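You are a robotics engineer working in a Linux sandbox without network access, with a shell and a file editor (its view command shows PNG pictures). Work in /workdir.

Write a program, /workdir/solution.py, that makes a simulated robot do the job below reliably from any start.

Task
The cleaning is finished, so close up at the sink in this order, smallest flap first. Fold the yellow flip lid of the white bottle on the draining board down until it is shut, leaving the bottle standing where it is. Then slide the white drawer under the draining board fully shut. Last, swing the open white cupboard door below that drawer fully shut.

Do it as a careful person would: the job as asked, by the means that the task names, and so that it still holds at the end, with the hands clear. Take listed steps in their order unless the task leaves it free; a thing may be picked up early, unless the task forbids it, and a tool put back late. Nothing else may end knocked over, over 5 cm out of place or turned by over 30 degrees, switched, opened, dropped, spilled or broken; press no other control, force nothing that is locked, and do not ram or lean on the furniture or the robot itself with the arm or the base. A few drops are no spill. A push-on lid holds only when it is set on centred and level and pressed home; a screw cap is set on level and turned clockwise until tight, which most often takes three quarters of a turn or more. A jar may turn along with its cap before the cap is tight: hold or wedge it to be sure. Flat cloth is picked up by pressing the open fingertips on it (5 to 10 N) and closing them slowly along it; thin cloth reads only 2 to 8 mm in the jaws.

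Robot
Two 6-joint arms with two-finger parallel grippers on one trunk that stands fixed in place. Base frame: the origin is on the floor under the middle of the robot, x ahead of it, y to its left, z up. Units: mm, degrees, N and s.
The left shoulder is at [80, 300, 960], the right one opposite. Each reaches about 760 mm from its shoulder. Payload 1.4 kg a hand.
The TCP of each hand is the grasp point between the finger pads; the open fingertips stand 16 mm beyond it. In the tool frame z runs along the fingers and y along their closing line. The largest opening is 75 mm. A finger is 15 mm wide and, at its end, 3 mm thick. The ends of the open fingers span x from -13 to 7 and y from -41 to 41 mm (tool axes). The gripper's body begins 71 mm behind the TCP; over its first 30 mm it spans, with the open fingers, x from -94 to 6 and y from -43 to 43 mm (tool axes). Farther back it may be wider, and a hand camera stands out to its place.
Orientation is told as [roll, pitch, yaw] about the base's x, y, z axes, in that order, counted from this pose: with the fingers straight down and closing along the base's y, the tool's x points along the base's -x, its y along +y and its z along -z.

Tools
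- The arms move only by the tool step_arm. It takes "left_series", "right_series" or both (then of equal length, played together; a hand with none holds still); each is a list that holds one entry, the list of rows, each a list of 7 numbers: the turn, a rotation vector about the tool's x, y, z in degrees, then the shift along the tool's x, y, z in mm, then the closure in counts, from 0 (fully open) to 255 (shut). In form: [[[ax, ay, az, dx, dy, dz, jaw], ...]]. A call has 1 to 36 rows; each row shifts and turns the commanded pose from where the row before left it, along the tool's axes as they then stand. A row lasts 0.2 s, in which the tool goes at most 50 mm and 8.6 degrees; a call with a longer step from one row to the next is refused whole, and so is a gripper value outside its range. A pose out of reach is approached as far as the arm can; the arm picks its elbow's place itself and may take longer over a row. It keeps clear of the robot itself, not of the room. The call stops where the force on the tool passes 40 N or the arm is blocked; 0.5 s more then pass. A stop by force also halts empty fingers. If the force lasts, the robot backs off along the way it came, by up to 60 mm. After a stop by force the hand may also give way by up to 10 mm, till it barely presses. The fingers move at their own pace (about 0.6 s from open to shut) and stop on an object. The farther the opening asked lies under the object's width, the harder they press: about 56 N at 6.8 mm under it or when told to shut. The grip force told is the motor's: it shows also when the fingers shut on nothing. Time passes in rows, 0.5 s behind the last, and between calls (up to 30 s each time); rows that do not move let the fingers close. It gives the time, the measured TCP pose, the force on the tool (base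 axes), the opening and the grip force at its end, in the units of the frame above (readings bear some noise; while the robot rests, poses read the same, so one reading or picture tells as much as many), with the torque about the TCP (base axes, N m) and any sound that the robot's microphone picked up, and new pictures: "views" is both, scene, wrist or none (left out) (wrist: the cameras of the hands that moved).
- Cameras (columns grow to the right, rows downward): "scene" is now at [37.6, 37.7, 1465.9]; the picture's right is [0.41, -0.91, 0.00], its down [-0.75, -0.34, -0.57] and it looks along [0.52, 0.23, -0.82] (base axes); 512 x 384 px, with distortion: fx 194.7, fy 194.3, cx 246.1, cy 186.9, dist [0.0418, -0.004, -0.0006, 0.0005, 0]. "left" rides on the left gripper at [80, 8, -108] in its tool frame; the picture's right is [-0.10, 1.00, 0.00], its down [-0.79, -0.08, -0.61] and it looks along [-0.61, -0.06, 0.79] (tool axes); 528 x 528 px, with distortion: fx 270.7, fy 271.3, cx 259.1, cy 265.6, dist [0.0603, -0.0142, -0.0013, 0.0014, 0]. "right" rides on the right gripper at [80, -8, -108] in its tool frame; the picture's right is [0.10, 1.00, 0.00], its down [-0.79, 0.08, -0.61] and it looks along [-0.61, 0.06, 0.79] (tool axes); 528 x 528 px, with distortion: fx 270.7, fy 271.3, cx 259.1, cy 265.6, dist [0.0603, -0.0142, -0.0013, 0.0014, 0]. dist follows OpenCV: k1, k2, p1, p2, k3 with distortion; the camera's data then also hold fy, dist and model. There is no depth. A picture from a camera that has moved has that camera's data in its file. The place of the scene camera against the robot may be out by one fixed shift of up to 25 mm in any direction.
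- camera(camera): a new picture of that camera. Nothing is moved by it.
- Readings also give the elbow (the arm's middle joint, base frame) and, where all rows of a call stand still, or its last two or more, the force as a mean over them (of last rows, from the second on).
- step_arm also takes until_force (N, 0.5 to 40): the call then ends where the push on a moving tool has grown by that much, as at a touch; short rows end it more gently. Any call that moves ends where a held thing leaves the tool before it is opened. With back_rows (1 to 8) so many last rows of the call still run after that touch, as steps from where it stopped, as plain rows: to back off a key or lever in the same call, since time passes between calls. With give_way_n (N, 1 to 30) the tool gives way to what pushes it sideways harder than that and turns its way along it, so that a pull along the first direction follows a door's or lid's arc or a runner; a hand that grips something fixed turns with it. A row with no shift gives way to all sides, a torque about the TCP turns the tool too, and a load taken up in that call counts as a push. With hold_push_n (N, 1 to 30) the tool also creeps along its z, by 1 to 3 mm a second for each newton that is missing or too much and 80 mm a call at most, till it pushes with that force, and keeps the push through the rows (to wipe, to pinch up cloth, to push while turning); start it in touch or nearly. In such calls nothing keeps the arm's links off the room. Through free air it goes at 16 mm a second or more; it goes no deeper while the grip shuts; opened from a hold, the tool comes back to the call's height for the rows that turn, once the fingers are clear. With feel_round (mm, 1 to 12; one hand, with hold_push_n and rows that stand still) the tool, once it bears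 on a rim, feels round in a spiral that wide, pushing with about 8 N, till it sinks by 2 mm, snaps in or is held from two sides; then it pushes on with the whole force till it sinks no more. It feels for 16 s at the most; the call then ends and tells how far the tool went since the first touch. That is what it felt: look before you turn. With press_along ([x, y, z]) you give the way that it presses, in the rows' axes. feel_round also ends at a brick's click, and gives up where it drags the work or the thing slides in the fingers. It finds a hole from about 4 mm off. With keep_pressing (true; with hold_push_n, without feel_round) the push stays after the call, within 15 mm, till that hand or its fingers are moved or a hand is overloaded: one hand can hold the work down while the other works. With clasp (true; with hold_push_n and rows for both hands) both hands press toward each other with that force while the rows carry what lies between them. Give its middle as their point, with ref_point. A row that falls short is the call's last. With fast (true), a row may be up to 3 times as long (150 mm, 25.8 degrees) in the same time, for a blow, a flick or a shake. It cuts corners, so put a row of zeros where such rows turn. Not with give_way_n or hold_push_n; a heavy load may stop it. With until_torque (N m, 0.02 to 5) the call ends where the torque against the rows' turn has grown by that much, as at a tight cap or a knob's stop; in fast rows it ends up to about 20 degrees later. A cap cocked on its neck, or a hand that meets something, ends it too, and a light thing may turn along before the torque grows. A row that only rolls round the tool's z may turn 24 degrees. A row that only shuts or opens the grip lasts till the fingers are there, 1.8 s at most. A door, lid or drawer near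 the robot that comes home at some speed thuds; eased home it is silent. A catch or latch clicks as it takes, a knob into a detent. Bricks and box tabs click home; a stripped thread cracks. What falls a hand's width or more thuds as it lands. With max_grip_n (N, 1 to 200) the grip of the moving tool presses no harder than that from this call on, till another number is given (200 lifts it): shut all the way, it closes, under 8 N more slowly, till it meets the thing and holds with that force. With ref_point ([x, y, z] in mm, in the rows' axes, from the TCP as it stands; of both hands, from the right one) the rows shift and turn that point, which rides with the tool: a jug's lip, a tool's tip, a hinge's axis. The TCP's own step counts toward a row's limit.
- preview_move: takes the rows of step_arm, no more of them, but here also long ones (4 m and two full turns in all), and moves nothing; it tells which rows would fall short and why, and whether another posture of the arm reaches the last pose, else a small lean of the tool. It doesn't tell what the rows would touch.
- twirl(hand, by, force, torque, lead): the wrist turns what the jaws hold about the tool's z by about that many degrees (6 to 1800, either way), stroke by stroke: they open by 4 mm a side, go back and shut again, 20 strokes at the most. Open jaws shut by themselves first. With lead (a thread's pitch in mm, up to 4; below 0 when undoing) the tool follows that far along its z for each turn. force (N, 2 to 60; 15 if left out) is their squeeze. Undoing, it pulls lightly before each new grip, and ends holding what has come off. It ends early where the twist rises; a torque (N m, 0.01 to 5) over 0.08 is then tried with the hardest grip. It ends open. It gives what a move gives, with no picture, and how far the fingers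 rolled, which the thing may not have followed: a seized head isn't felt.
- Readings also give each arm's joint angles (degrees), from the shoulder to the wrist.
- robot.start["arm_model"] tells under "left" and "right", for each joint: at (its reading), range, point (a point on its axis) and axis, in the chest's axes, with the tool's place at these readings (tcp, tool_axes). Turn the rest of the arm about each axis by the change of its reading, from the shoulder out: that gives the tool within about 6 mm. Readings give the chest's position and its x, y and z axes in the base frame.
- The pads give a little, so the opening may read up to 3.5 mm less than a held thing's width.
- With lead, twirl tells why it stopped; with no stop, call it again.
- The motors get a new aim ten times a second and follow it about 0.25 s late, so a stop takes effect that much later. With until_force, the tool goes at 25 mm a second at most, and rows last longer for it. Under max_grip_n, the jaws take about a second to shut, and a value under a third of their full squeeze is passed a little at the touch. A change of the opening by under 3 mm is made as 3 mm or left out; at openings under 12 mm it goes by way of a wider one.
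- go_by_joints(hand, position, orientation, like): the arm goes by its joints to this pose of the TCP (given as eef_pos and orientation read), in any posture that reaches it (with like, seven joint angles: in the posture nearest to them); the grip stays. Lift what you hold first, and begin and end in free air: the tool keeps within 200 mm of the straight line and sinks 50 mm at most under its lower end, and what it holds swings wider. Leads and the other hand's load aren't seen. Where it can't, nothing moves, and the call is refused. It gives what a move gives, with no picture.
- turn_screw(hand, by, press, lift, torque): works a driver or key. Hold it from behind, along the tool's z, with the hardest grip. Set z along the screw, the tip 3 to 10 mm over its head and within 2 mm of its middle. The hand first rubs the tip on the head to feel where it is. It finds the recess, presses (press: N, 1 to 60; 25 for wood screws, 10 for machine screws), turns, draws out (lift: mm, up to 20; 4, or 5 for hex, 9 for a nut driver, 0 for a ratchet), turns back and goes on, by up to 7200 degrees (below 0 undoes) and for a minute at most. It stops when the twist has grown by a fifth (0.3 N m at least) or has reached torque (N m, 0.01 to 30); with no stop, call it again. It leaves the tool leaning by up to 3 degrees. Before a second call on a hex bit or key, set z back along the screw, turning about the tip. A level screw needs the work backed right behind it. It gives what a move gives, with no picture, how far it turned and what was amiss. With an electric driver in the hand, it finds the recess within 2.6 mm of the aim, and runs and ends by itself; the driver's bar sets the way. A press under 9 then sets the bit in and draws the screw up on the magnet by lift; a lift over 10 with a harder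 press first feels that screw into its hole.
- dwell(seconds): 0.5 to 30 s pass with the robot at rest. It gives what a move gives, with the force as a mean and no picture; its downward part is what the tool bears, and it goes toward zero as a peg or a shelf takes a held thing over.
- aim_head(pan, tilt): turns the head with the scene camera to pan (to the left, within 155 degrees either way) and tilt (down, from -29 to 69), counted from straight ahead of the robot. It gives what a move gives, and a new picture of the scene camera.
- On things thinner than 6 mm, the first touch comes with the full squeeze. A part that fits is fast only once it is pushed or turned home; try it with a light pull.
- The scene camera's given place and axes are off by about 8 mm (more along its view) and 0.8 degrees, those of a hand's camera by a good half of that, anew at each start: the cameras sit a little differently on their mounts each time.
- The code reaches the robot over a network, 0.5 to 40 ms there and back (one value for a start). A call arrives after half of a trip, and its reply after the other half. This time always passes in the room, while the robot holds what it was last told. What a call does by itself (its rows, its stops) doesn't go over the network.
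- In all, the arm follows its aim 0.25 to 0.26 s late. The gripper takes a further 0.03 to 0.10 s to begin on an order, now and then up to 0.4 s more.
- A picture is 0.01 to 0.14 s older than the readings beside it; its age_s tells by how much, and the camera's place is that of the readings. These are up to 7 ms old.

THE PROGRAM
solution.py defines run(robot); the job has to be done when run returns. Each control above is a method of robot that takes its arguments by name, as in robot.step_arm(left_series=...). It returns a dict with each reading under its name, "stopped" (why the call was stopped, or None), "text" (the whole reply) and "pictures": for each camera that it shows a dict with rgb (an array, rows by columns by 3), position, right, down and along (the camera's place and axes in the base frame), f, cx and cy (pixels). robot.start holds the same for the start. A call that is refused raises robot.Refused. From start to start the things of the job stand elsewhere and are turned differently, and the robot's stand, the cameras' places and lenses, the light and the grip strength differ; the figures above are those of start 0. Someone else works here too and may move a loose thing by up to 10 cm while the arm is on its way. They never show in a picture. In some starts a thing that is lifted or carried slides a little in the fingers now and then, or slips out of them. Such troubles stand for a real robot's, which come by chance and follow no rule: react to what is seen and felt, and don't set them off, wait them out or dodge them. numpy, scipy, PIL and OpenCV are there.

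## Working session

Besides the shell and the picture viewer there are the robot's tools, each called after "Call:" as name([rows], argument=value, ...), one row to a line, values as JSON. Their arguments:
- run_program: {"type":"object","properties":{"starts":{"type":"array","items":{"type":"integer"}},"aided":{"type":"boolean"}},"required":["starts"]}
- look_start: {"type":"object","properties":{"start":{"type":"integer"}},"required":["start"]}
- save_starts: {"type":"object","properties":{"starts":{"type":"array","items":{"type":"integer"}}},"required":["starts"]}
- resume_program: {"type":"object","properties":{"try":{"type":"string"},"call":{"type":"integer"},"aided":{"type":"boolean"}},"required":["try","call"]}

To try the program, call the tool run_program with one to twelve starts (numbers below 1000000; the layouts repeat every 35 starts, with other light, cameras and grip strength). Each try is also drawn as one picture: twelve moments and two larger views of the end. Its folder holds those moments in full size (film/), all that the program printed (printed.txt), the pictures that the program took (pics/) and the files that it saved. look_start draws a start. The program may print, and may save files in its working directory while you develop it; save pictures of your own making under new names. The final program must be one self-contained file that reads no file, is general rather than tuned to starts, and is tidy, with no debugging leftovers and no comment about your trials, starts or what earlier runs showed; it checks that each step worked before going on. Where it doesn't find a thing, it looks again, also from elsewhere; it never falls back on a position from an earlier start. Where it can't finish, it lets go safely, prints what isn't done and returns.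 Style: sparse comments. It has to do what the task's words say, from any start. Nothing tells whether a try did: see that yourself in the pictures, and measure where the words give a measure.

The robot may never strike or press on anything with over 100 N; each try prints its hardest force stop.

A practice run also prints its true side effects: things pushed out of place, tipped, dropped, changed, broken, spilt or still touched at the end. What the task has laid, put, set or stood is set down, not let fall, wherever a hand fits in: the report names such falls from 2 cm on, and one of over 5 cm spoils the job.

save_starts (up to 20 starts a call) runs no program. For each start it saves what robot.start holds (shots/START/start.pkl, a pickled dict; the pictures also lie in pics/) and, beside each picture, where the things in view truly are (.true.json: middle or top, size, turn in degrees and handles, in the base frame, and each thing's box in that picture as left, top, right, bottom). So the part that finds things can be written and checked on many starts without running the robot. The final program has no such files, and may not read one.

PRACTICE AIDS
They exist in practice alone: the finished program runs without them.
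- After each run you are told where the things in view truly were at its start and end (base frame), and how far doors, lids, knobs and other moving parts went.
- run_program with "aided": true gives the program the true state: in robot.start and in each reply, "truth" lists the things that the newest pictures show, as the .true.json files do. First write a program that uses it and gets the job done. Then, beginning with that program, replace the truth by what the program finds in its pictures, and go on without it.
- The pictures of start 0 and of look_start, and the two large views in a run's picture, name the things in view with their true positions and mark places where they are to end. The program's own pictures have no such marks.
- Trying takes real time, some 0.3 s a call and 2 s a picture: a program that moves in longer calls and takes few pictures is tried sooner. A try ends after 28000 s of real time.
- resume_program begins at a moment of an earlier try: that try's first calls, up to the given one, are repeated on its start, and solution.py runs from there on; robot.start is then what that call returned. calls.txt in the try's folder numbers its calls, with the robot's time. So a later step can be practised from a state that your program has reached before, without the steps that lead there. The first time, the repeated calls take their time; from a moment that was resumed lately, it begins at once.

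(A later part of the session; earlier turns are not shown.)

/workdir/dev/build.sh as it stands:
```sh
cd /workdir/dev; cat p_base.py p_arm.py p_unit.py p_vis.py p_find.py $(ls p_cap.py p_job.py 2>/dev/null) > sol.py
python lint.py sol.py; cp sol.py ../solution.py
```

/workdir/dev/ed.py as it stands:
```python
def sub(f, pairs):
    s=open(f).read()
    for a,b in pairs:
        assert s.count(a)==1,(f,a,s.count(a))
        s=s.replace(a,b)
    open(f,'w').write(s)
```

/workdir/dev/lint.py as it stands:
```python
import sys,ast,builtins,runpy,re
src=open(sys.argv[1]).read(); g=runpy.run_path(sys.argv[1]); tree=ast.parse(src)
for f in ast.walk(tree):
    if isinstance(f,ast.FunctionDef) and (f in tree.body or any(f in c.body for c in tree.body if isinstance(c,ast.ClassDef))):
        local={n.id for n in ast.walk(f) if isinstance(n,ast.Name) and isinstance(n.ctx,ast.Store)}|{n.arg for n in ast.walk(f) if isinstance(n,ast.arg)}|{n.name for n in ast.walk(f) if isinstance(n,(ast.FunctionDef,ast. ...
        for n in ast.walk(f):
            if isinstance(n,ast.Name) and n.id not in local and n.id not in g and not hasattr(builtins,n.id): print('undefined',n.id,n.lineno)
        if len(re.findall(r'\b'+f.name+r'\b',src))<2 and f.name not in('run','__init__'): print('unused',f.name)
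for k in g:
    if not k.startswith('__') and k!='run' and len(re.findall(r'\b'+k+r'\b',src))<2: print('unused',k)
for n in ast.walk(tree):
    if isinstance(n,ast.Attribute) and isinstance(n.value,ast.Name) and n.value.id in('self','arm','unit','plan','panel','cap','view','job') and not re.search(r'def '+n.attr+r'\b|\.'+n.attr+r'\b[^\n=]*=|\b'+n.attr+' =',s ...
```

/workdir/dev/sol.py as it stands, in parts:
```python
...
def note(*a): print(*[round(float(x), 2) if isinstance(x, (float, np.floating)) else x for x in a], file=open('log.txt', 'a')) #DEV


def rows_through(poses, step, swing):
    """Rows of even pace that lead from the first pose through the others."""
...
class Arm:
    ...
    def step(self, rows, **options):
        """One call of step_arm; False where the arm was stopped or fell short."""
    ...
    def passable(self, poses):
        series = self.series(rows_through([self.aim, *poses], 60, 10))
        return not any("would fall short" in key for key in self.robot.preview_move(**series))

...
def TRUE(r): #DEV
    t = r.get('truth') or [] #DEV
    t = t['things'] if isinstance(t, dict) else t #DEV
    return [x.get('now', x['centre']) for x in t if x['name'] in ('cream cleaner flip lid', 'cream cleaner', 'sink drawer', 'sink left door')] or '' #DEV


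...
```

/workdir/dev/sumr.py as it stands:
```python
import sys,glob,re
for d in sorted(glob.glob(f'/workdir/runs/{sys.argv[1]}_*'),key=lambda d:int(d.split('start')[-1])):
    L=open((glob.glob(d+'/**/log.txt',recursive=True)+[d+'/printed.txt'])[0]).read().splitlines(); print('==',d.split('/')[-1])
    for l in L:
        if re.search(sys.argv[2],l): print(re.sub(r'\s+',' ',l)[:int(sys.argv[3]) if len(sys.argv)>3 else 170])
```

Call:
run_program(starts=[1024,1025,1026,1027,1028,1029,1030,1031,1032,1033,1034,1047])

```text
start 1024: the program ran to its end; ended at 126 s after 72 calls; force stops 0; side effects: none; picture: runs/033_start1024/film.png
truly, at the start (base frame, mm): cream cleaner flip lid middle [729.0, 173.0, 1085.0], turned to 100.0 degrees (shut 0.0, open 150.0); sink drawer middle [630.0, 113.0, 734.0], slid to 60.0 (shut 0.0, open 334.0); sink left door middle [468.0, 121.0, 390.0], turned to 20.0 degrees (shut 0.0, open 95.0); cream cleaner middle [729.0, 200.0, 962.0], turned -180.0 degrees; dish brush middle [695.0, 12.0, 724.0], turned -180.0 degrees; sink middle door middle [537.0, -293.0, 467.0], turned to 0.0 degrees (shut 0.0, open 95.0); dresser right drawer middle [695.0, 609.0, 750.0], slid to 0.0 (shut 0.0, open 322.0)
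truly, at the end (base frame, mm): cream cleaner flip lid middle [729.0, 200.0, 1069.0], turned to -0.0 degrees (shut 0.0, open 150.0); sink drawer middle [690.0, 113.0, 734.0], slid to 0.0 (shut 0.0, open 334.0); sink left door middle [537.0, 112.0, 390.0], turned to 0.0 degrees (shut 0.0, open 95.0)
truly, parts that move: cream cleaner flip lid turns from 0 (shut) to 150 (open) degrees: 100 at the start, -0 to 100 on the way, -0 at the end; sink drawer slides from 0 (shut) to 334 (open) mm: 60 at the start, 0 to 60 on the way, 0 at the end; sink left door turns from 0 (shut) to 95 (open) degrees: 20 at the start, 0 to 20 on the way, 0 at the end; sink middle door turns from 0 (shut) to 95 (open) degrees: 0 at the start, 0 to 0 on the way, 0 at the end; dresser right drawer slides from 0 (shut) to 322 (open) mm: 0 at the start, 0 to 0 on the way, 0 at the end; bike cleaner trigger turns from 0 (shut) to 22 (open) degrees: -0 at the start, -0 to -0 on the way, -0 at the end; glass cleaner trigger turns from 0 (shut) to 22 (open) degrees: -0 at the start, -0 to -0 on the way, -0 at the end; chain oil button slides from 0 (shut) to 4 (open) mm: -0 at the start, -0 to -0 on the way, -0 at the end
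The lid, the drawer and the door are shut.

start 1025: the program ran to its end; ended at 115 s after 55 calls; force stops 0; side effects: none; picture: runs/033_start1025/film.png
truly, at the start (base frame, mm): cream cleaner flip lid middle [761.0, -115.0, 1085.0], turned to 100.0 degrees (shut 0.0, open 150.0); sink drawer middle [666.0, -154.0, 734.0], slid to 60.0 (shut 0.0, open 334.0); sink left door middle [558.0, -33.0, 390.0], turned to 20.0 degrees (shut 0.0, open 95.0); dish brush middle [642.0, -270.0, 724.0], turned 135.0 degrees; chain oil middle [781.0, -435.0, 970.0], turned -145.0 degrees; sink middle door middle [314.0, -375.0, 467.0], turned to 0.0 degrees (shut 0.0, open 95.0); cream cleaner middle [781.0, -96.0, 962.0], turned 135.0 degrees
truly, at the end (base frame, mm): cream cleaner flip lid middle [781.0, -96.0, 1069.0], turned to -0.0 degrees (shut 0.0, open 150.0); sink drawer middle [709.0, -196.0, 734.0], slid to -0.0 (shut 0.0, open 334.0); sink left door middle [600.0, -89.0, 390.0], turned to 0.0 degrees (shut 0.0, open 95.0); tap spout middle [394.0, -784.0, 1055.0], turned to 0.0 degrees (shut -65.0, open 15.0); hot tap middle [502.0, -762.0, 915.0], turned to -0.0 degrees (shut 0.0, open 120.0); cold tap middle [416.0, -848.0, 915.0], turned to 0.0 degrees (shut 0.0, open 120.0)
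truly, parts that move: cream cleaner flip lid turns from 0 (shut) to 150 (open) degrees: 100 at the start, -0 to 100 on the way, -0 at the end; sink drawer slides from 0 (shut) to 334 (open) mm: 60 at the start, -0 to 60 on the way, -0 at the end; sink left door turns from 0 (shut) to 95 (open) degrees: 20 at the start, 0 to 20 on the way, 0 at the end; sink middle door turns from 0 (shut) to 95 (open) degrees: 0 at the start, 0 to 0 on the way, 0 at the end; tap spout turns from -65 (shut) to 15 (open) degrees: 0 at the start, 0 to 0 on the way, 0 at the end; cold tap turns from 0 (shut) to 120 (open) degrees: 0 at the start, 0 to 0 on the way, 0 at the end; hot tap turns from 0 (shut) to 120 (open) degrees: -0 at the start, -0 to -0 on the way, -0 at the end; bike cleaner trigger turns from 0 (shut) to 22 (open) degrees: -0 at the start, -0 to -0 on the way, -0 at the end
The lid, the drawer and the door are shut.

start 1026: the simulator could not run this start; take another

start 1027: the program ran to its end; ended at 130 s after 67 calls; force stops 0; side effects: none; picture: runs/033_start1027/film.png
truly, at the start (base frame, mm): cream cleaner flip lid middle [783.0, 223.0, 1085.0], turned to 100.0 degrees (shut 0.0, open 150.0); sink drawer middle [780.0, 163.0, 734.0], slid to 60.0 (shut 0.0, open 334.0); sink left door middle [618.0, 171.0, 390.0], turned to 20.0 degrees (shut 0.0, open 95.0); cream cleaner middle [783.0, 250.0, 962.0], turned -180.0 degrees
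truly, at the end (base frame, mm): cream cleaner flip lid middle [783.0, 250.0, 1069.0], turned to -0.0 degrees (shut 0.0, open 150.0); sink drawer middle [840.0, 163.0, 734.0], slid to 0.0 (shut 0.0, open 334.0); sink left door middle [687.0, 162.0, 390.0], turned to 0.0 degrees (shut 0.0, open 95.0)
truly, parts that move: cream cleaner flip lid turns from 0 (shut) to 150 (open) degrees: 100 at the start, -0 to 100 on the way, -0 at the end; sink drawer slides from 0 (shut) to 334 (open) mm: 60 at the start, 0 to 60 on the way, 0 at the end; sink left door turns from 0 (shut) to 95 (open) degrees: 20 at the start, 0 to 20 on the way, 0 at the end; glass cleaner trigger turns from 0 (shut) to 22 (open) degrees: -0 at the start, -0 to -0 on the way, -0 at the end; bike cleaner trigger turns from 0 (shut) to 22 (open) degrees: -0 at the start, -0 to -0 on the way, -0 at the end; chain oil button slides from 0 (shut) to 4 (open) mm: -0 at the start, -0 to -0 on the way, -0 at the end; sink middle door turns from 0 (shut) to 95 (open) degrees: 0 at the start, 0 to 0 on the way, 0 at the end
The lid, the drawer and the door are shut.

start 1028: the program ran to its end; ended at 134 s after 70 calls; force stops 0; side effects: none; picture: runs/033_start1028/film.png
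truly, at the start (base frame, mm): cream cleaner flip lid middle [702.0, 73.0, 1085.0], turned to 100.0 degrees (shut 0.0, open 150.0); sink drawer middle [630.0, 13.0, 734.0], slid to 60.0 (shut 0.0, open 334.0); sink left door middle [468.0, 21.0, 390.0], turned to 20.0 degrees (shut 0.0, open 95.0); cream cleaner middle [702.0, 100.0, 962.0], turned -180.0 degrees; dish brush middle [695.0, -88.0, 724.0], turned -180.0 degrees; dresser right drawer middle [695.0, 509.0, 750.0], slid to 0.0 (shut 0.0, open 322.0); sink middle door middle [537.0, -393.0, 467.0], turned to 0.0 degrees (shut 0.0, open 95.0)
truly, at the end (base frame, mm): cream cleaner flip lid middle [702.0, 100.0, 1069.0], turned to -0.0 degrees (shut 0.0, open 150.0); sink drawer middle [690.0, 13.0, 734.0], slid to 0.0 (shut 0.0, open 334.0); sink left door middle [537.0, 12.0, 390.0], turned to -0.0 degrees (shut 0.0, open 95.0)
truly, parts that move: cream cleaner flip lid turns from 0 (shut) to 150 (open) degrees: 100 at the start, -0 to 100 on the way, -0 at the end; sink drawer slides from 0 (shut) to 334 (open) mm: 60 at the start, -0 to 60 on the way, 0 at the end; sink left door turns from 0 (shut) to 95 (open) degrees: 20 at the start, 0 to 20 on the way, -0 at the end; dresser right drawer slides from 0 (shut) to 322 (open) mm: 0 at the start, 0 to 0 on the way, 0 at the end; sink middle door turns from 0 (shut) to 95 (open) degrees: 0 at the start, 0 to 0 on the way, 0 at the end; bike cleaner trigger turns from 0 (shut) to 22 (open) degrees: -0 at the start, -0 to -0 on the way, -0 at the end; glass cleaner trigger turns from 0 (shut) to 22 (open) degrees: -0 at the start, -0 to -0 on the way, -0 at the end; chain oil button slides from 0 (shut) to 4 (open) mm: -0 at the start, -0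 to -0 on the way, -0 at the end
The lid, the drawer and the door are shut.

start 1029: the program ran to its end; ended at 114 s after 57 calls; force stops 0; side effects: none; picture: runs/033_start1029/film.png
truly, at the start (base frame, mm): cream cleaner flip lid middle [468.0, 479.0, 1085.0], turned to 100.0 degrees (shut 0.0, open 150.0); sink drawer middle [507.0, 384.0, 734.0], slid to 60.0 (shut 0.0, open 334.0); sink left door middle [387.0, 275.0, 390.0], turned to 20.0 degrees (shut 0.0, open 95.0); sink plug middle [362.0, 408.0, 719.0], turned -135.0 degrees; dish brush middle [624.0, 359.0, 724.0], turned -135.0 degrees; bike cleaner middle [628.0, 573.0, 1001.0], turned -55.0 degrees; glass cleaner middle [525.0, 647.0, 961.0], turned -55.0 degrees; bike cleaner trigger middle [603.0, 555.0, 1096.0], turned to -0.0 degrees (shut 0.0, open 22.0); chain oil middle [788.0, 499.0, 970.0], turned -55.0 degrees
truly, at the end (base frame, mm): cream cleaner flip lid middle [449.0, 499.0, 1069.0], turned to -0.0 degrees (shut 0.0, open 150.0); sink drawer middle [550.0, 426.0, 734.0], slid to 0.0 (shut 0.0, open 334.0); sink left door middle [442.0, 318.0, 390.0], turned to 0.0 degrees (shut 0.0, open 95.0); cream cleaner middle [449.0, 499.0, 962.0], turned -135.0 degrees; glass cleaner trigger middle [500.0, 629.0, 1016.0], turned to -0.0 degrees (shut 0.0, open 22.0); descaler spray trigger middle [97.0, 856.0, 1062.0], turned to -0.0 degrees (shut 0.0, open 22.0); dresser right drawer middle [203.0, 781.0, 750.0], slid to 0.0 (shut 0.0, open 322.0); descaler spray middle [122.0, 873.0, 1000.0], turned -55.0 degrees; glass cleaner middle [525.0, 647.0, 961.0], turned -55.0 degrees; steel pot lid middle [442.0, 831.0, 911.0], turned -135.0 degrees
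truly, parts that move: cream cleaner flip lid turns from 0 (shut) to 150 (open) degrees: 100 at the start, -0 to 100 on the way, -0 at the end; sink drawer slides from 0 (shut) to 334 (open) mm: 60 at the start, -0 to 60 on the way, 0 at the end; sink left door turns from 0 (shut) to 95 (open) degrees: 20 at the start, 0 to 20 on the way, 0 at the end; bike cleaner trigger turns from 0 (shut) to 22 (open) degrees: -0 at the start, -0 to -0 on the way, -0 at the end; descaler spray trigger turns from 0 (shut) to 22 (open) degrees: -0 at the start, -0 to -0 on the way, -0 at the end; dresser right drawer slides from 0 (shut) to 322 (open) mm: 0 at the start, 0 to 0 on the way, 0 at the end; glass cleaner trigger turns from 0 (shut) to 22 (open) degrees: -0 at the start, -0 to -0 on the way, -0 at the end; chain oil button slides from 0 (shut) to 4 (open) mm: -0 at the start, -0 to -0 on the way, -0 at the end
The lid, the drawer and the door are shut.

start 1030: the program ran to its end; ended at 129 s after 69 calls; force stops 0; side effects: none; picture: runs/033_start1030/film.png
truly, at the start (base frame, mm): cream cleaner flip lid middle [675.0, 123.0, 1085.0], turned to 100.0 degrees (shut 0.0, open 150.0); sink drawer middle [680.0, 63.0, 734.0], slid to 60.0 (shut 0.0, open 334.0); sink left door middle [518.0, 71.0, 390.0], turned to 20.0 degrees (shut 0.0, open 95.0); cream cleaner middle [675.0, 150.0, 962.0], turned -180.0 degrees; nail brush middle [745.0, 163.0, 721.0], turned -90.0 degrees; glass cleaner trigger middle [804.0, 206.0, 1016.0], turned to -0.0 degrees (shut 0.0, open 22.0); dish brush middle [745.0, -38.0, 724.0], turned -180.0 degrees
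truly, at the end (base frame, mm): cream cleaner flip lid middle [675.0, 150.0, 1069.0], turned to -0.0 degrees (shut 0.0, open 150.0); sink drawer middle [740.0, 63.0, 734.0], slid to 0.0 (shut 0.0, open 334.0); sink left door middle [587.0, 62.0, 390.0], turned to 0.0 degrees (shut 0.0, open 95.0)
truly, parts that move: cream cleaner flip lid turns from 0 (shut) to 150 (open) degrees: 100 at the start, -0 to 100 on the way, -0 at the end; sink drawer slides from 0 (shut) to 334 (open) mm: 60 at the start, 0 to 60 on the way, 0 at the end; sink left door turns from 0 (shut) to 95 (open) degrees: 20 at the start, 0 to 20 on the way, 0 at the end; glass cleaner trigger turns from 0 (shut) to 22 (open) degrees: -0 at the start, -0 to -0 on the way, -0 at the end; bike cleaner trigger turns from 0 (shut) to 22 (open) degrees: -0 at the start, -0 to -0 on the way, -0 at the end; chain oil button slides from 0 (shut) to 4 (open) mm: -0 at the start, -0 to -0 on the way, -0 at the end; sink middle door turns from 0 (shut) to 95 (open) degrees: 0 at the start, 0 to 0 on the way, 0 at the end
The lid, the drawer and the door are shut.

start 1031: the program ran to its end; ended at 111 s after 55 calls; force stops 0; side effects: none; picture: runs/033_start1031/film.png
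truly, at the start (base frame, mm): cream cleaner flip lid middle [583.0, 474.0, 1085.0], turned to 100.0 degrees (shut 0.0, open 150.0); sink drawer middle [578.0, 384.0, 734.0], slid to 60.0 (shut 0.0, open 334.0); sink left door middle [457.0, 275.0, 390.0], turned to 20.0 degrees (shut 0.0, open 95.0); sink plug middle [433.0, 408.0, 719.0], turned -135.0 degrees; cream cleaner middle [564.0, 493.0, 962.0], turned -135.0 degrees; dish brush middle [695.0, 359.0, 724.0], turned -135.0 degrees; glass cleaner trigger middle [615.0, 624.0, 1016.0], turned to -0.0 degrees (shut 0.0, open 22.0); glass cleaner middle [640.0, 641.0, 961.0], turned -55.0 degrees
truly, at the end (base frame, mm): cream cleaner flip lid middle [563.0, 493.0, 1069.0], turned to -0.0 degrees (shut 0.0, open 150.0); sink drawer middle [620.0, 426.0, 734.0], slid to -0.0 (shut 0.0, open 334.0); sink left door middle [513.0, 318.0, 390.0], turned to 0.0 degrees (shut 0.0, open 95.0); descaler spray trigger middle [168.0, 856.0, 1062.0], turned to -0.0 degrees (shut 0.0, open 22.0); descaler spray middle [193.0, 873.0, 1000.0], turned -55.0 degrees; dresser right drawer middle [273.0, 781.0, 750.0], slid to 0.0 (shut 0.0, open 322.0); cream cleaner middle [564.0, 493.0, 962.0], turned -135.0 degrees
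truly, parts that move: cream cleaner flip lid turns from 0 (shut) to 150 (open) degrees: 100 at the start, -0 to 100 on the way, -0 at the end; sink drawer slides from 0 (shut) to 334 (open) mm: 60 at the start, -0 to 60 on the way, -0 at the end; sink left door turns from 0 (shut) to 95 (open) degrees: 20 at the start, 0 to 20 on the way, 0 at the end; glass cleaner trigger turns from 0 (shut) to 22 (open) degrees: -0 at the start, -0 to -0 on the way, -0 at the end; descaler spray trigger turns from 0 (shut) to 22 (open) degrees: -0 at the start, -0 to -0 on the way, -0 at the end; dresser right drawer slides from 0 (shut) to 322 (open) mm: 0 at the start, 0 to 0 on the way, 0 at the end; bike cleaner trigger turns from 0 (shut) to 22 (open) degrees: -0 at the start, -0 to -0 on the way, -0 at the end; chain oil button slides from 0 (shut) to 4 (open) mm: -0 at the start, -0 to -0 on the way, -0 at the end
The lid, the drawer and the door are shut.

start 1032: the program ran to its end; ended at 138 s after 74 calls; force stops 0; side effects: none; picture: runs/033_start1032/film.png
truly, at the start (base frame, mm): cream cleaner flip lid middle [720.0, 90.0, 1085.0], turned to 100.0 degrees (shut 0.0, open 150.0); sink drawer middle [680.0, 63.0, 734.0], slid to 60.0 (shut 0.0, open 334.0); sink left door middle [518.0, 71.0, 390.0], turned to 20.0 degrees (shut 0.0, open 95.0); cream cleaner middle [720.0, 117.0, 962.0], turned -180.0 degrees; nail brush middle [745.0, 163.0, 721.0], turned -90.0 degrees; dish brush middle [745.0, -38.0, 724.0], turned -180.0 degrees
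truly, at the end (base frame, mm): cream cleaner flip lid middle [720.0, 117.0, 1069.0], turned to -0.0 degrees (shut 0.0, open 150.0); sink drawer middle [740.0, 63.0, 734.0], slid to 0.0 (shut 0.0, open 334.0); sink left door middle [587.0, 62.0, 390.0], turned to -0.0 degrees (shut 0.0, open 95.0)
truly, parts that move: cream cleaner flip lid turns from 0 (shut) to 150 (open) degrees: 100 at the start, -0 to 100 on the way, -0 at the end; sink drawer slides from 0 (shut) to 334 (open) mm: 60 at the start, 0 to 60 on the way, 0 at the end; sink left door turns from 0 (shut) to 95 (open) degrees: 20 at the start, 0 to 20 on the way, -0 at the end; bike cleaner trigger turns from 0 (shut) to 22 (open) degrees: -0 at the start, -0 to -0 on the way, -0 at the end; glass cleaner trigger turns from 0 (shut) to 22 (open) degrees: -0 at the start, -0 to -0 on the way, -0 at the end; chain oil button slides from 0 (shut) to 4 (open) mm: -0 at the start, -0 to -0 on the way, -0 at the end; sink middle door turns from 0 (shut) to 95 (open) degrees: 0 at the start, 0 to 0 on the way, 0 at the end
The lid, the drawer and the door are shut.

start 1033: the program ran to its end; ended at 112 s after 55 calls; force stops 0; side effects: none; picture: runs/033_start1033/film.png
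truly, at the start (base frame, mm): cream cleaner flip lid middle [611.0, 431.0, 1085.0], turned to 100.0 degrees (shut 0.0, open 150.0); sink drawer middle [578.0, 313.0, 734.0], slid to 60.0 (shut 0.0, open 334.0); sink left door middle [457.0, 204.0, 390.0], turned to 20.0 degrees (shut 0.0, open 95.0); sink plug middle [433.0, 338.0, 719.0], turned -135.0 degrees; cream cleaner middle [592.0, 450.0, 962.0], turned -135.0 degrees; dish brush middle [695.0, 288.0, 724.0], turned -135.0 degrees; glass cleaner trigger middle [643.0, 581.0, 1016.0], turned to -0.0 degrees (shut 0.0, open 22.0); glass cleaner middle [668.0, 599.0, 961.0], turned -55.0 degrees; dresser right drawer middle [273.0, 710.0, 750.0], slid to 0.0 (shut 0.0, open 322.0); bike cleaner middle [770.0, 524.0, 1001.0], turned -55.0 degrees
truly, at the end (base frame, mm): cream cleaner flip lid middle [592.0, 451.0, 1069.0], turned to -0.0 degrees (shut 0.0, open 150.0); sink drawer middle [620.0, 355.0, 734.0], slid to 0.0 (shut 0.0, open 334.0); sink left door middle [513.0, 247.0, 390.0], turned to 0.0 degrees (shut 0.0, open 95.0); dresser right drawer middle [273.0, 710.0, 750.0], slid to 0.0 (shut 0.0, open 322.0); cream cleaner middle [592.0, 450.0, 962.0], turned -135.0 degrees; steel pot lid middle [513.0, 760.0, 911.0], turned -135.0 degrees
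truly, parts that move: cream cleaner flip lid turns from 0 (shut) to 150 (open) degrees: 100 at the start, -0 to 100 on the way, -0 at the end; sink drawer slides from 0 (shut) to 334 (open) mm: 60 at the start, -0 to 60 on the way, 0 at the end; sink left door turns from 0 (shut) to 95 (open) degrees: 20 at the start, 0 to 20 on the way, 0 at the end; glass cleaner trigger turns from 0 (shut) to 22 (open) degrees: -0 at the start, -0 to -0 on the way, -0 at the end; dresser right drawer slides from 0 (shut) to 322 (open) mm: 0 at the start, 0 to 0 on the way, 0 at the end; bike cleaner trigger turns from 0 (shut) to 22 (open) degrees: -0 at the start, -0 to -0 on the way, -0 at the end; chain oil button slides from 0 (shut) to 4 (open) mm: -0 at the start, -0 to -0 on the way, -0 at the end; sink middle door turns from 0 (shut) to 95 (open) degrees: 0 at the start, 0 to 0 on the way, 0 at the end
The lid, the drawer and the door are shut.

start 1034: the program ran to its end; ended at 130 s after 62 calls; force stops 0; side effects: none; picture: runs/033_start1034/film.png
truly, at the start (base frame, mm): cream cleaner flip lid middle [696.0, -98.0, 1085.0], turned to 100.0 degrees (shut 0.0, open 150.0); sink drawer middle [666.0, -154.0, 734.0], slid to 60.0 (shut 0.0, open 334.0); sink left door middle [558.0, -33.0, 390.0], turned to 20.0 degrees (shut 0.0, open 95.0); dish brush middle [642.0, -270.0, 724.0], turned 135.0 degrees; cream cleaner middle [715.0, -78.0, 962.0], turned 135.0 degrees; bike cleaner middle [789.0, -257.0, 1001.0], turned -145.0 degrees; chain oil middle [781.0, -435.0, 970.0], turned -145.0 degrees; sink middle door middle [314.0, -375.0, 467.0], turned to 0.0 degrees (shut 0.0, open 95.0); bike cleaner trigger middle [771.0,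 -232.0, 1096.0], turned to -0.0 degrees (shut 0.0, open 22.0)
truly, at the end (base frame, mm): cream cleaner flip lid middle [715.0, -78.0, 1069.0], turned to -0.0 degrees (shut 0.0, open 150.0); sink drawer middle [709.0, -196.0, 734.0], slid to 0.0 (shut 0.0, open 334.0); sink left door middle [600.0, -89.0, 390.0], turned to 0.0 degrees (shut 0.0, open 95.0); tap spout middle [394.0, -784.0, 1055.0], turned to 0.0 degrees (shut -65.0, open 15.0); hot tap middle [502.0, -762.0, 915.0], turned to -0.0 degrees (shut 0.0, open 120.0); cold tap middle [416.0, -848.0, 915.0], turned to 0.0 degrees (shut 0.0, open 120.0)
truly, parts that move: cream cleaner flip lid turns from 0 (shut) to 150 (open) degrees: 100 at the start, -0 to 100 on the way, -0 at the end; sink drawer slides from 0 (shut) to 334 (open) mm: 60 at the start, -0 to 60 on the way, 0 at the end; sink left door turns from 0 (shut) to 95 (open) degrees: 20 at the start, 0 to 20 on the way, 0 at the end; sink middle door turns from 0 (shut) to 95 (open) degrees: 0 at the start, 0 to 0 on the way, 0 at the end; bike cleaner trigger turns from 0 (shut) to 22 (open) degrees: -0 at the start, -0 to -0 on the way, -0 at the end; tap spout turns from -65 (shut) to 15 (open) degrees: 0 at the start, 0 to 0 on the way, 0 at the end; hot tap turns from 0 (shut) to 120 (open) degrees: -0 at the start, -0 to -0 on the way, -0 at the end; cold tap turns from 0 (shut) to 120 (open) degrees: 0 at the start, 0 to 0 on the way, 0 at the end
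The lid, the drawer and the door are shut.

start 1047: the program ran to its end; ended at 120 s after 62 calls; force stops 0; side effects: none; picture: runs/033_start1047/film.png
truly, at the start (base frame, mm): cream cleaner flip lid middle [745.0, 173.0, 1085.0], turned to 100.0 degrees (shut 0.0, open 150.0); sink drawer middle [630.0, 113.0, 734.0], slid to 60.0 (shut 0.0, open 334.0); sink left door middle [468.0, 121.0, 390.0], turned to 20.0 degrees (shut 0.0, open 95.0); cream cleaner middle [745.0, 200.0, 962.0], turned -180.0 degrees; dish brush middle [695.0, 12.0, 724.0], turned -180.0 degrees; sink middle door middle [537.0, -293.0, 467.0], turned to 0.0 degrees (shut 0.0, open 95.0)
truly, at the end (base frame, mm): cream cleaner flip lid middle [745.0, 200.0, 1069.0], turned to -0.0 degrees (shut 0.0, open 150.0); sink drawer middle [690.0, 113.0, 734.0], slid to 0.0 (shut 0.0, open 334.0); sink left door middle [537.0, 112.0, 390.0], turned to 0.0 degrees (shut 0.0, open 95.0)
truly, parts that move: cream cleaner flip lid turns from 0 (shut) to 150 (open) degrees: 100 at the start, -0 to 100 on the way, -0 at the end; sink drawer slides from 0 (shut) to 334 (open) mm: 60 at the start, -0 to 60 on the way, 0 at the end; sink left door turns from 0 (shut) to 95 (open) degrees: 20 at the start, 0 to 20 on the way, 0 at the end; sink middle door turns from 0 (shut) to 95 (open) degrees: 0 at the start, 0 to 0 on the way, 0 at the end; bike cleaner trigger turns from 0 (shut) to 22 (open) degrees: -0 at the start, -0 to -0 on the way, -0 at the end; glass cleaner trigger turns from 0 (shut) to 22 (open) degrees: -0 at the start, -0 to -0 on the way, -0 at the end; chain oil button slides from 0 (shut) to 4 (open) mm: -0 at the start, -0 to -0 on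 the way, -0 at the end
The lid, the drawer and the door are shut.
```

```bash
cd /workdir; cat > dev/brief.sh <<'E'
cd /workdir
python dev/sumr.py $1 '^unit|Setback|press \d+ .*click|anchor|blocked|40 N|passed|^push' 100 | sed 's/ step.*blocked.*/BLK/; s/ step.*40 N.*/F40/; s/push \(d...\).*/\1/; s/unit (array(\[[^]]*\]), [^,]*, /u /; s/) \[\([0-9]*\),.*/ s\1/' | paste -sd'|' | sed 's/|== /\n== /g' | cut -c1-400
python dev/sumr.py $1 'settle' 60 | awk '/==/{if(n)print n, c, m; n=$2; c=0; m=0; next} {gsub(/[][]/," "); c++; z=$4<0?-$4:$4; if(z>m)m=z} END{print n,c,m}' | paste -sd';'
E
sh dev/brief.sh 033
```

```text
== 033_start1024|u 60.0, 20.5 s191|press 12 click [14. 0.1 10.8]|u 61.5, 20.5 s191|draw|u 1.5, 20.5 s187|door|u -3.0, 3.25 s178
== 033_start1025|u 61.5, 20.5 s173|press 8 click [12.5 -0.8 11.4]|u 61.5, 20.75 s173|draw|u 4.5, 20.75 s182|door|u -1.5, 1.0 s177
== 033_start1027|u 60.0, 20.25 s191|press 20 click [11.9 -2.1 10.9]|u 60.0, 20.25 s191|draw|u 1.5, 20.25 s183|door|u -3.0, 4.0 s182
== 033_start1028|u 60.0, 20.25 s196|press 16 click [11.3 0.3 10.7]|u 60.0, 20.5 s194|draw|u 1.5, 20.5 s192|door|u -3.0, 2.75 s189
== 033_start1029|u 61.5, 20.25 s184|press 12 click [12.1 -0.4 10.4]|u 60.0, 20.25 s184|draw|u 3.0, 20.5 s180|door|u 0.0, 2.75 s179
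== 033_start1030|u 61.5, 20.75 s186|press 16 click [11.6 -1. 9.7]|u 60.0, 20.25 s183|draw|u 1.5, 20.5 s182|door|u -1.5, 0.75 s177
== 033_start1031|u 61.5, 20.75 s185|press 8 click [11.2 -0.8 11. ]|u 61.5, 20.75 s183|draw|u 3.0, 21.0 s191|door|u -1.5, 1.5 s190
== 033_start1032|u 61.5, 20.75 s191|press 20 click [14.4 -2. 12.6]|u 61.5, 20.5 s189|draw|u 1.5, 20.75 s183|door|u -1.5, 0.5 s182
== 033_start1033|u 61.5, 20.5 s192|press 8 click [10.6 -2.7 12.8]|u 61.5, 20.5 s190|draw|u 1.5, 20.5 s185|door|u -3.0, 3.0 s186
== 033_start1034|unit None [126, 42, 53, 31]|u 61.5, 20.75 s169|press 8 click [10.8 -1.2 9.4]|unit None [128, 43, 51, 33]|u 61.5, 20.0 s166|draw|unit None [122, 42, 50, 30]|u 0.0, 20.25 s173|door|unit None [125, 41, 52, 32]|u -1.5, 0.75 s166
== 033_start1047|u 63.0, 20.5 s193|press 12 click [11.5 -1.2 9.3]|u 63.0, 20.75 s190|draw|u 4.5, 20.5 s197|door|u 0.0, 1.0 s183
033_start1024 13 11.8;033_start1025 4 7;033_start1027 8 8.6;033_start1028 8 6.5;033_start1029 4 1.6;033_start1030 7 7.6;033_start1031 4 4.3;033_start1032 9 7.8;033_start1033 4 4.4;033_start1034 4 6.7;033_start1047 6 7.2
```

```bash
cd /workdir; ls runs/033_start1026 2>&1; cat runs/033_start1026/* 2>/dev/null | head; cd dev; python - <<'E'
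from ed import sub
sub('p_arm.py',[("rows_through([self.aim, *poses], 60, 10))","rows_through([self.aim, *poses], 60, 10)[:36])")])
E
cat > final.sh <<'E'
cd /workdir/dev; sh build.sh
python - <<'P'
import re
s=''.join(l for l in open('sol.py') if '#DEV' not in l)
s=re.sub(r'\n{4,}','\n\n\n',s)
s=re.sub(r'(?<=[^\n])\n\n(?=(class|def) )','\n\n\n',s)
open('final.py','w').write(s)
P
python lint.py final.py; awk 'length>100 {print NR": "length}' final.py; grep -n 'note(\|TRUE\|truth\|open(' final.py; cp final.py ../solution.py; wc -l ../solution.py
E
sh final.sh; sed -n 1,335p ../solution.py
```

```text
ls: cannot access 'runs/033_start1026': No such file or directory
1043 ../solution.py
"""Shuts the bottle's flip lid, then the drawer, then the cupboard door of the sink unit.

Lengths are in mm, angles in degrees. The unit's frame has its origin on the floor under the
door's hinge, with x into the unit, y to the left along its front and z up.
"""
import itertools
from contextlib import suppress
from functools import cached_property

import cv2
import numpy as np
from scipy.optimize import least_squares
from scipy.spatial.transform import Rotation

X, Y, Z = np.eye(3)
FINGERS_DOWN = np.diag([-1.0, 1.0, -1.0])
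OPEN, SHUT = 0, 255
STILL = [0.0] * 6
STOWED = np.array([-60.0, -25, 120, 60, 90, 0])
TIP = np.array([-3.0, 0.0, 16.0])
PAD = np.array([7.0, 37.5, 14.0])  # the spot on an open finger that bears on the lid
OPEN_TIPS = np.array([[5.7, -38.6, 16.0], [5.7, 38.6, 16.0]])
STIFFNESS = np.array([80.0, 80.0, 80.0, 10.0, 10.0, 10.0])  # of the joints, N m/rad
FINGER_BALLS = np.array(
    [[x, side * y, z, r]
     for x, y, z, r in [(-3, 38, 9, 8), (-7, 35, -10, 14), (-16, 26, -35, 24), (-30, 12, -60, 34)]
     for side in (-1, 1)], float)
HAND_BALLS = np.array(
    [*[[x, y, -86, 19] for x in (-82, -44, -6) for y in (-32, 32)],
     [-44, 0, -125, 36], [-44, 0, -165, 40], [40, 0, -140, 16], [88, 0, -120, 32]], float)

BOARD_Z = 859.0
PANEL_WIDTH = 400.0
DRAWER_Z = (680.0, 824.0)
DOOR_Z = (105.0, 675.0)
CAP_TOP = BOARD_Z + 205.0
STANDOFF = 55.0


class Failed(Exception):
    pass


def turn(axis, degrees):
    """Rotation matrices about a unit axis, one for each angle."""
    k = np.cross(np.eye(3), axis)
    t = np.radians(degrees)[..., None, None]
    return np.eye(3) + np.sin(t) * k + (1 - np.cos(t)) * (k @ k)


def rotvec(R):
    flat = Rotation.from_matrix(R.reshape(-1, 3, 3)).as_rotvec(degrees=True)
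    return flat.reshape(R.shape[:-1])


def from_rotvec(degrees):
    return Rotation.from_rotvec(degrees, degrees=True).as_matrix()


def apply(R, v):
    return (R @ np.asarray(v, float)[..., None])[..., 0]


def bearing(v):
    return np.degrees(np.arctan2(v[..., 1], v[..., 0]))


def wrap(degrees):
    return (degrees + 180) % 360 - 180


def pointing(heading, dip, roll=0.0):
    """Tool axes with the fingers along a heading, dipped below the level."""
    return turn(Z, heading) @ turn(Y, np.subtract(dip, 90)) @ FINGERS_DOWN @ turn(Z, roll)


def box(low, high, R=np.eye(3), origin=np.zeros(3)):
    low, high = np.array(low, float), np.array(high, float)
    return origin + R @ (low + high) / 2, R, (high - low) / 2


ROBOT_BODY = [box([-150, -415, 865], [152, 415, 895]), box([-90, -90, 0], [90, 90, 870]),
              box([-60, -50, 890], [50, 50, 1400]), box([-110, -110, 1370], [110, 110, 1550])]


def rows_through(poses, step, swing):
    """Rows of even pace that lead from the first pose through the others."""
    p, R = (np.array(part) for part in zip(*poses))
    turns = rotvec(R[:-1].mT @ R[1:])
    pace = np.maximum(np.linalg.norm(np.diff(p, axis=0), axis=1) / step,
                      np.linalg.norm(turns, axis=1) / swing) + 1e-6
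    marks = np.r_[0, pace.cumsum()]
    rows, (p0, R0) = [], poses[0]
    for mark in np.linspace(0, marks[-1], int(marks[-1]) + 2)[1:]:
        i = min(np.searchsorted(marks, mark), len(pace)) - 1
        t = (mark - marks[i]) / pace[i]
        p1, R1 = p[i] + t * (p[i + 1] - p[i]), R[i] @ from_rotvec(t * turns[i])
        rows.append([*rotvec(R0.T @ R1).tolist(), *((p1 - p0) @ R0).tolist()])
        p0, R0 = p1, R1
    return rows


def joint_step(Jt, miss):
    """Damped least squares for the transposed Jacobian."""
    return np.degrees(np.linalg.solve(Jt @ Jt.mT + 50 * np.eye(6), Jt @ miss[..., None]))[..., 0]


class Arm:
    """Kinematics and motion of one arm."""

    def __init__(self, robot, hand):
        model = robot.start["arm_model"][hand]
        chest = np.array(robot.start["chest position"])
        self.robot, self.hand = robot, hand
        self.moving = [i for i, (low, high) in enumerate(model["range"]) if high > low]
        self.at, span, points, axes = (
            np.array(model[key])[self.moving] for key in ("at", "range", "point", "axis"))
        self.low = span[:, 0] + [10, 10, 26, 5, 15, 8]
        self.high = span[:, 1] - [10, 15, 8, 5, 15, 8]
        self.points = points + chest
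        self.axes = axes / np.linalg.norm(axes, axis=1, keepdims=True)
        self.tcp = np.array(model["tcp"]) + chest
        self.tool = Rotation.from_matrix(np.array(model["tool_axes"]).T).as_matrix()
        self.read(robot.start)
        self.aim = self.p, self.R
        self.jaw, self.heard = SHUT, ""
        self.rng = np.random.default_rng(0)

    def read(self, reply):
        self.reply = reply
        self.p = np.array(reply[f"{self.hand}_eef_pos"])
        rpy = reply[f"{self.hand}_orientation"]
        self.R = Rotation.from_euler("xyz", rpy, degrees=True).as_matrix() @ FINGERS_DOWN
        self.q = np.array(reply[f"{self.hand}_joint angles"])[self.moving]
        self.force = np.array(reply[f"{self.hand}_contact_force"])
        self.tip = self.p + self.R @ TIP

    def fk(self, q):
        """TCP, tool axes, and a point and the axis of each joint."""
        R = np.broadcast_to(np.eye(3), q.shape[:-1] + (3, 3))
        shift, points, axes = 0.0, [], []
        for i in range(6):
            points.append(R @ self.points[i] + shift)
            axes.append(R @ self.axes[i])
            R = R @ turn(self.axes[i], q[..., i] - self.at[i])
            shift = points[-1] - R @ self.points[i]
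        return R @ self.tcp + shift, R @ self.tool, np.stack(points, -2), np.stack(axes, -2)

    def ik(self, p, R):
        """Joint angles for the poses, and by how much each falls short."""
        shape = np.broadcast_shapes(p.shape[:-1], R.shape[:-2])
        q = np.tile([0.0, 30, 100, 0, 90, 0], shape + (1,))
        wrist = p + apply(R, [-44, 0, -166])
        q[..., 0] = bearing(wrist - self.points[0]) * self.axes[0, 2]
        for _ in range(30):
            tcp, tool, points, axes = self.fk(q)
            miss = np.concatenate([p - tcp, 200 * np.radians(rotvec(R @ tool.mT))], -1)
            short = np.linalg.norm(miss, axis=-1)
            if (short < 0.3).all():
                break
            Jt = np.concatenate([np.cross(axes, tcp[..., None, :] - points), 200 * axes], -1)
            wanted = q + joint_step(Jt, miss)
            stopped = (wanted < self.low) | (wanted > self.high)
            step = (np.clip(wanted, self.low, self.high) - q) * stopped
            step += joint_step(Jt * ~stopped[..., None], miss - apply(Jt.mT, np.radians(step)))
            step /= np.maximum(1, np.abs(step).max(-1, keepdims=True) / 25)
            q = np.clip(q + step, self.low, self.high)
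        return q, short

    def give(self, q, force, spot=TIP):
        """Joint offsets that make a spot of the hand bear on something with that force."""
        tcp, tool, points, axes = self.fk(q)
        levers = np.cross(axes, (tcp + apply(tool, spot))[..., None, :] - points) / 1000
        return np.degrees(apply(levers, force) / STIFFNESS)

    def balls(self, q):
        """Centres and radii of balls that cover the arm, fingertips first."""
        tcp, tool, points, _ = self.fk(q)
        own = np.r_[FINGER_BALLS * [1, self.jaw == OPEN, 1, 1], HAND_BALLS]
        hand = tcp[..., None, :] + own[:, :3] @ tool.mT
        links = [(1, 0.6, 42), (1, 0.8, 45), (2, 0, 55), (2, 0.25, 60), (2, 0.5, 50),
                 (2, 0.75, 45), (3, 0, 45), (4, 0, 45)]
        arm = np.stack([points[..., i, :] * (1 - t) + points[..., i + 1, :] * t
                        for i, t, _ in links], -2)
        return np.concatenate([hand, arm], -2), np.r_[own[:, 3], [r for *_, r in links]]

    def clearance(self, q, boxes, skip=0):
        centres, radii = self.balls(q)
        centres, radii = centres[..., skip:, :], radii[skip:]
        gap = np.full(q.shape[:-1], np.inf)
        for middle, R, half in boxes:
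            out = np.abs((centres - middle) @ R) - half
            away = np.linalg.norm(np.maximum(out, 0), axis=-1) + np.minimum(out.max(-1), 0)
            gap = np.minimum(gap, (away - radii).min(-1))
        return gap

    def route(self, goal, boxes):
        """A short joint path to the goal with room to spare, or None."""
        boxes = boxes + ROBOT_BODY
        ends = self.clearance(np.array([self.q, goal]), boxes)
        t = np.linspace(0, 1, 25)[:, None]
        best, best_cost = None, np.inf
        middle = np.array([self.q + (goal - self.q) * k for k in (1 / 3, 2 / 3)])
        for spread in (25, 25, 15, 10, 6):
            scatter = self.rng.normal(0, spread, (150, 2, 6)) * self.rng.uniform(0, 2, (150, 1, 1))
            vias = middle + scatter
            vias[0] = middle
            vias = np.clip(vias, self.low, self.high)
            paths = ((1 - t) ** 3 * self.q + 3 * t * (1 - t) ** 2 * vias[:, :1]
                     + 3 * t ** 2 * (1 - t) * vias[:, 1:] + t ** 3 * goal)
            hops = np.linalg.norm(np.diff(self.fk(paths)[0], axis=1), axis=-1)
            gone = np.pad(hops.cumsum(1), ((0, 0), (1, 0)))
            wanted = np.minimum(ends[0] - 3 + gone / 5, ends[1] - 3 + (gone[:, -1:] - gone) / 5)
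            gaps = self.clearance(paths, boxes)
            tight = np.maximum(np.minimum(wanted, 50) - gaps, 0).max(1)
            cost = np.linalg.norm(np.diff(paths, axis=1), axis=-1).sum(1) + 15 * tight
            i = cost.argmin()
            if cost[i] < best_cost:
                best_cost, middle = cost[i], vias[i]
                best = paths[i] if gaps[i].min() > min(ends.min() - 6, 20) else None
            if i == 0 and tight[0] == 0:
                break
        return best

    def poses(self, path):
        return list(zip(*self.fk(np.asarray(path))[:2]))

    def nearest(self, p, R):
        """The pose itself, or the nearest one within reach."""
        return self.fk(self.ik(p, R)[0])[:2]

    def series(self, rows):
        return {f"{self.hand}_series": [[[*row, self.jaw] for row in rows]]}

    def step(self, rows, **options):
        """One call of step_arm; False where the arm was stopped or fell short."""
        self.read(self.robot.step_arm(**self.series(rows), **options))
        self.heard += str(self.reply.get("heard", ""))
        if self.reply["stopped"] or any("short" in key for key in self.reply):
            self.anchor()
            return False
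        return True

    def anchor(self):
        """Sets the commanded pose to the present one, as rows count from it."""
        self.aim = self.p, self.R
        position, orientation, like = (
            self.reply[f"{self.hand}_{key}"] for key in ("eef_pos", "orientation", "joint angles"))
        with suppress(self.robot.Refused):
            self.read(self.robot.go_by_joints(
                hand=self.hand, position=position, orientation=orientation, like=like))

    def passable(self, poses):
        series = self.series(rows_through([self.aim, *poses], 60, 10)[:36])
        return not any("would fall short" in key for key in self.robot.preview_move(**series))

    def move(self, poses, step=35.0, **options):
        rows = rows_through([self.aim, *poses], step, 7)
        self.aim = poses[-1]
        return all(self.step(rows[i:i + 36], **options) for i in range(0, len(rows), 36))

    def settle(self, p, R, spot):
        """Brings a spot of the hand to its place in a pose close by, despite sag and friction."""
        aim = self.nearest(p, R)
        goal, miss, gain = aim[0] + aim[1] @ spot, np.zeros(3), 1.0
        for _ in range(6):
            free = self.move([aim], 12)
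            last, miss = miss, goal - self.p - self.R @ spot
            if not free or np.linalg.norm(miss / [2, 2, 5]) < 1:
                break
            if miss @ last < 0:
                gain = max(gain / 2, 0.4)
            aim = self.nearest(aim[0] + gain * miss, R)
        self.move([(self.p, self.R)], 12)

    def travel(self, goal, boxes):
        """Goes round the boxes to the joint angles; False where there is no way."""
        path = self.route(goal, boxes)
        if path is None or not self.passable(self.poses(path[1:])):
            return False
        if not self.move(self.poses(path[1:])):
            raise Failed(f"the {self.hand} arm was held up on its way")
        return True

    def bear(self, force, spot=TIP):
        """Bears for a moment on what the spot touches. The joints act as springs."""
        offsets = np.linspace(0, 1, 9)[1:, None] * self.give(self.q, force, spot)
        ramp = [self.aim, *self.poses(self.ik(*self.aim)[0] + offsets)]
        pace = np.clip(np.linalg.norm(force) / 4 - 1, 4, 8)
        rows = rows_through(ramp, 6 * pace, pace) + [STILL] * 3 + rows_through(ramp[::-1], 45, 7)
        return len(rows) <= 36 and self.passable(ramp[1:]) and self.step(rows)

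    def back_off(self):
        self.anchor()
        self.move([self.nearest(self.p - STANDOFF * self.R[:, 2], self.R)], 15)

    def fold_up(self):
        """Lifts the hand, draws it in and swings it out of the head's view."""
        self.anchor()
        lifted = self.ik(self.p + [-20, 0, 40], self.R)[0]
        drawn_in = STOWED * [0, 1, 1, 1, 1, 1]
        path = np.r_[np.linspace(lifted, drawn_in, 6), np.linspace(drawn_in, STOWED, 8)[1:]]
        if not self.move(self.poses(path)):
            raise Failed(f"the {self.hand} arm was held up on its way")


class Unit:
    """The sink unit: its place, and how far its drawer and door stand open."""

    def __init__(self, origin, yaw, drawer=0.0, door=0.0):
        self.origin, self.yaw, self.R = np.array(origin, float), yaw, turn(Z, yaw)
        self.drawer, self.door = drawer, door

    def to_base(self, local):
        return np.asarray(local, float) @ self.R.T + self.origin

    def to_local(self, point):
        return (point - self.origin) @ self.R

    def on_panel(self, name, local, opening):
        """Where points of the shut drawer or door lie when it is that far open."""
        return self.to_base(local - opening * X if name == "drawer" else local @ turn(Z, opening))

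    def boxes(self, drawer=None, door=None):
        drawer = self.drawer if drawer is None else drawer
        door = self.door if door is None else door
        fixed, hinged = (self.R, self.origin), (self.R @ turn(Z, -door), self.origin)
        return [box([0, -2000, 0], [600, 0, BOARD_Z], *fixed),
                box([-6, -2000, DRAWER_Z[1]], [600, 0, BOARD_Z + 5], *fixed),
                box([-5, 0, 0], [600, 1500, 905], *fixed),
                box([200, 0, 0], [600, 1500, 2000], *fixed),
                box([-35, -2000, 620], [0, -740, 790], *fixed),
                box([-drawer, -PANEL_WIDTH, DRAWER_Z[0]], [50, 0, DRAWER_Z[1]], *fixed),
                box([-drawer - 35, -255, 744], [0, -141, 760], *fixed),
                box([0, -PANEL_WIDTH, DOOR_Z[0]], [18, 0, DOOR_Z[1]], *hinged),
```

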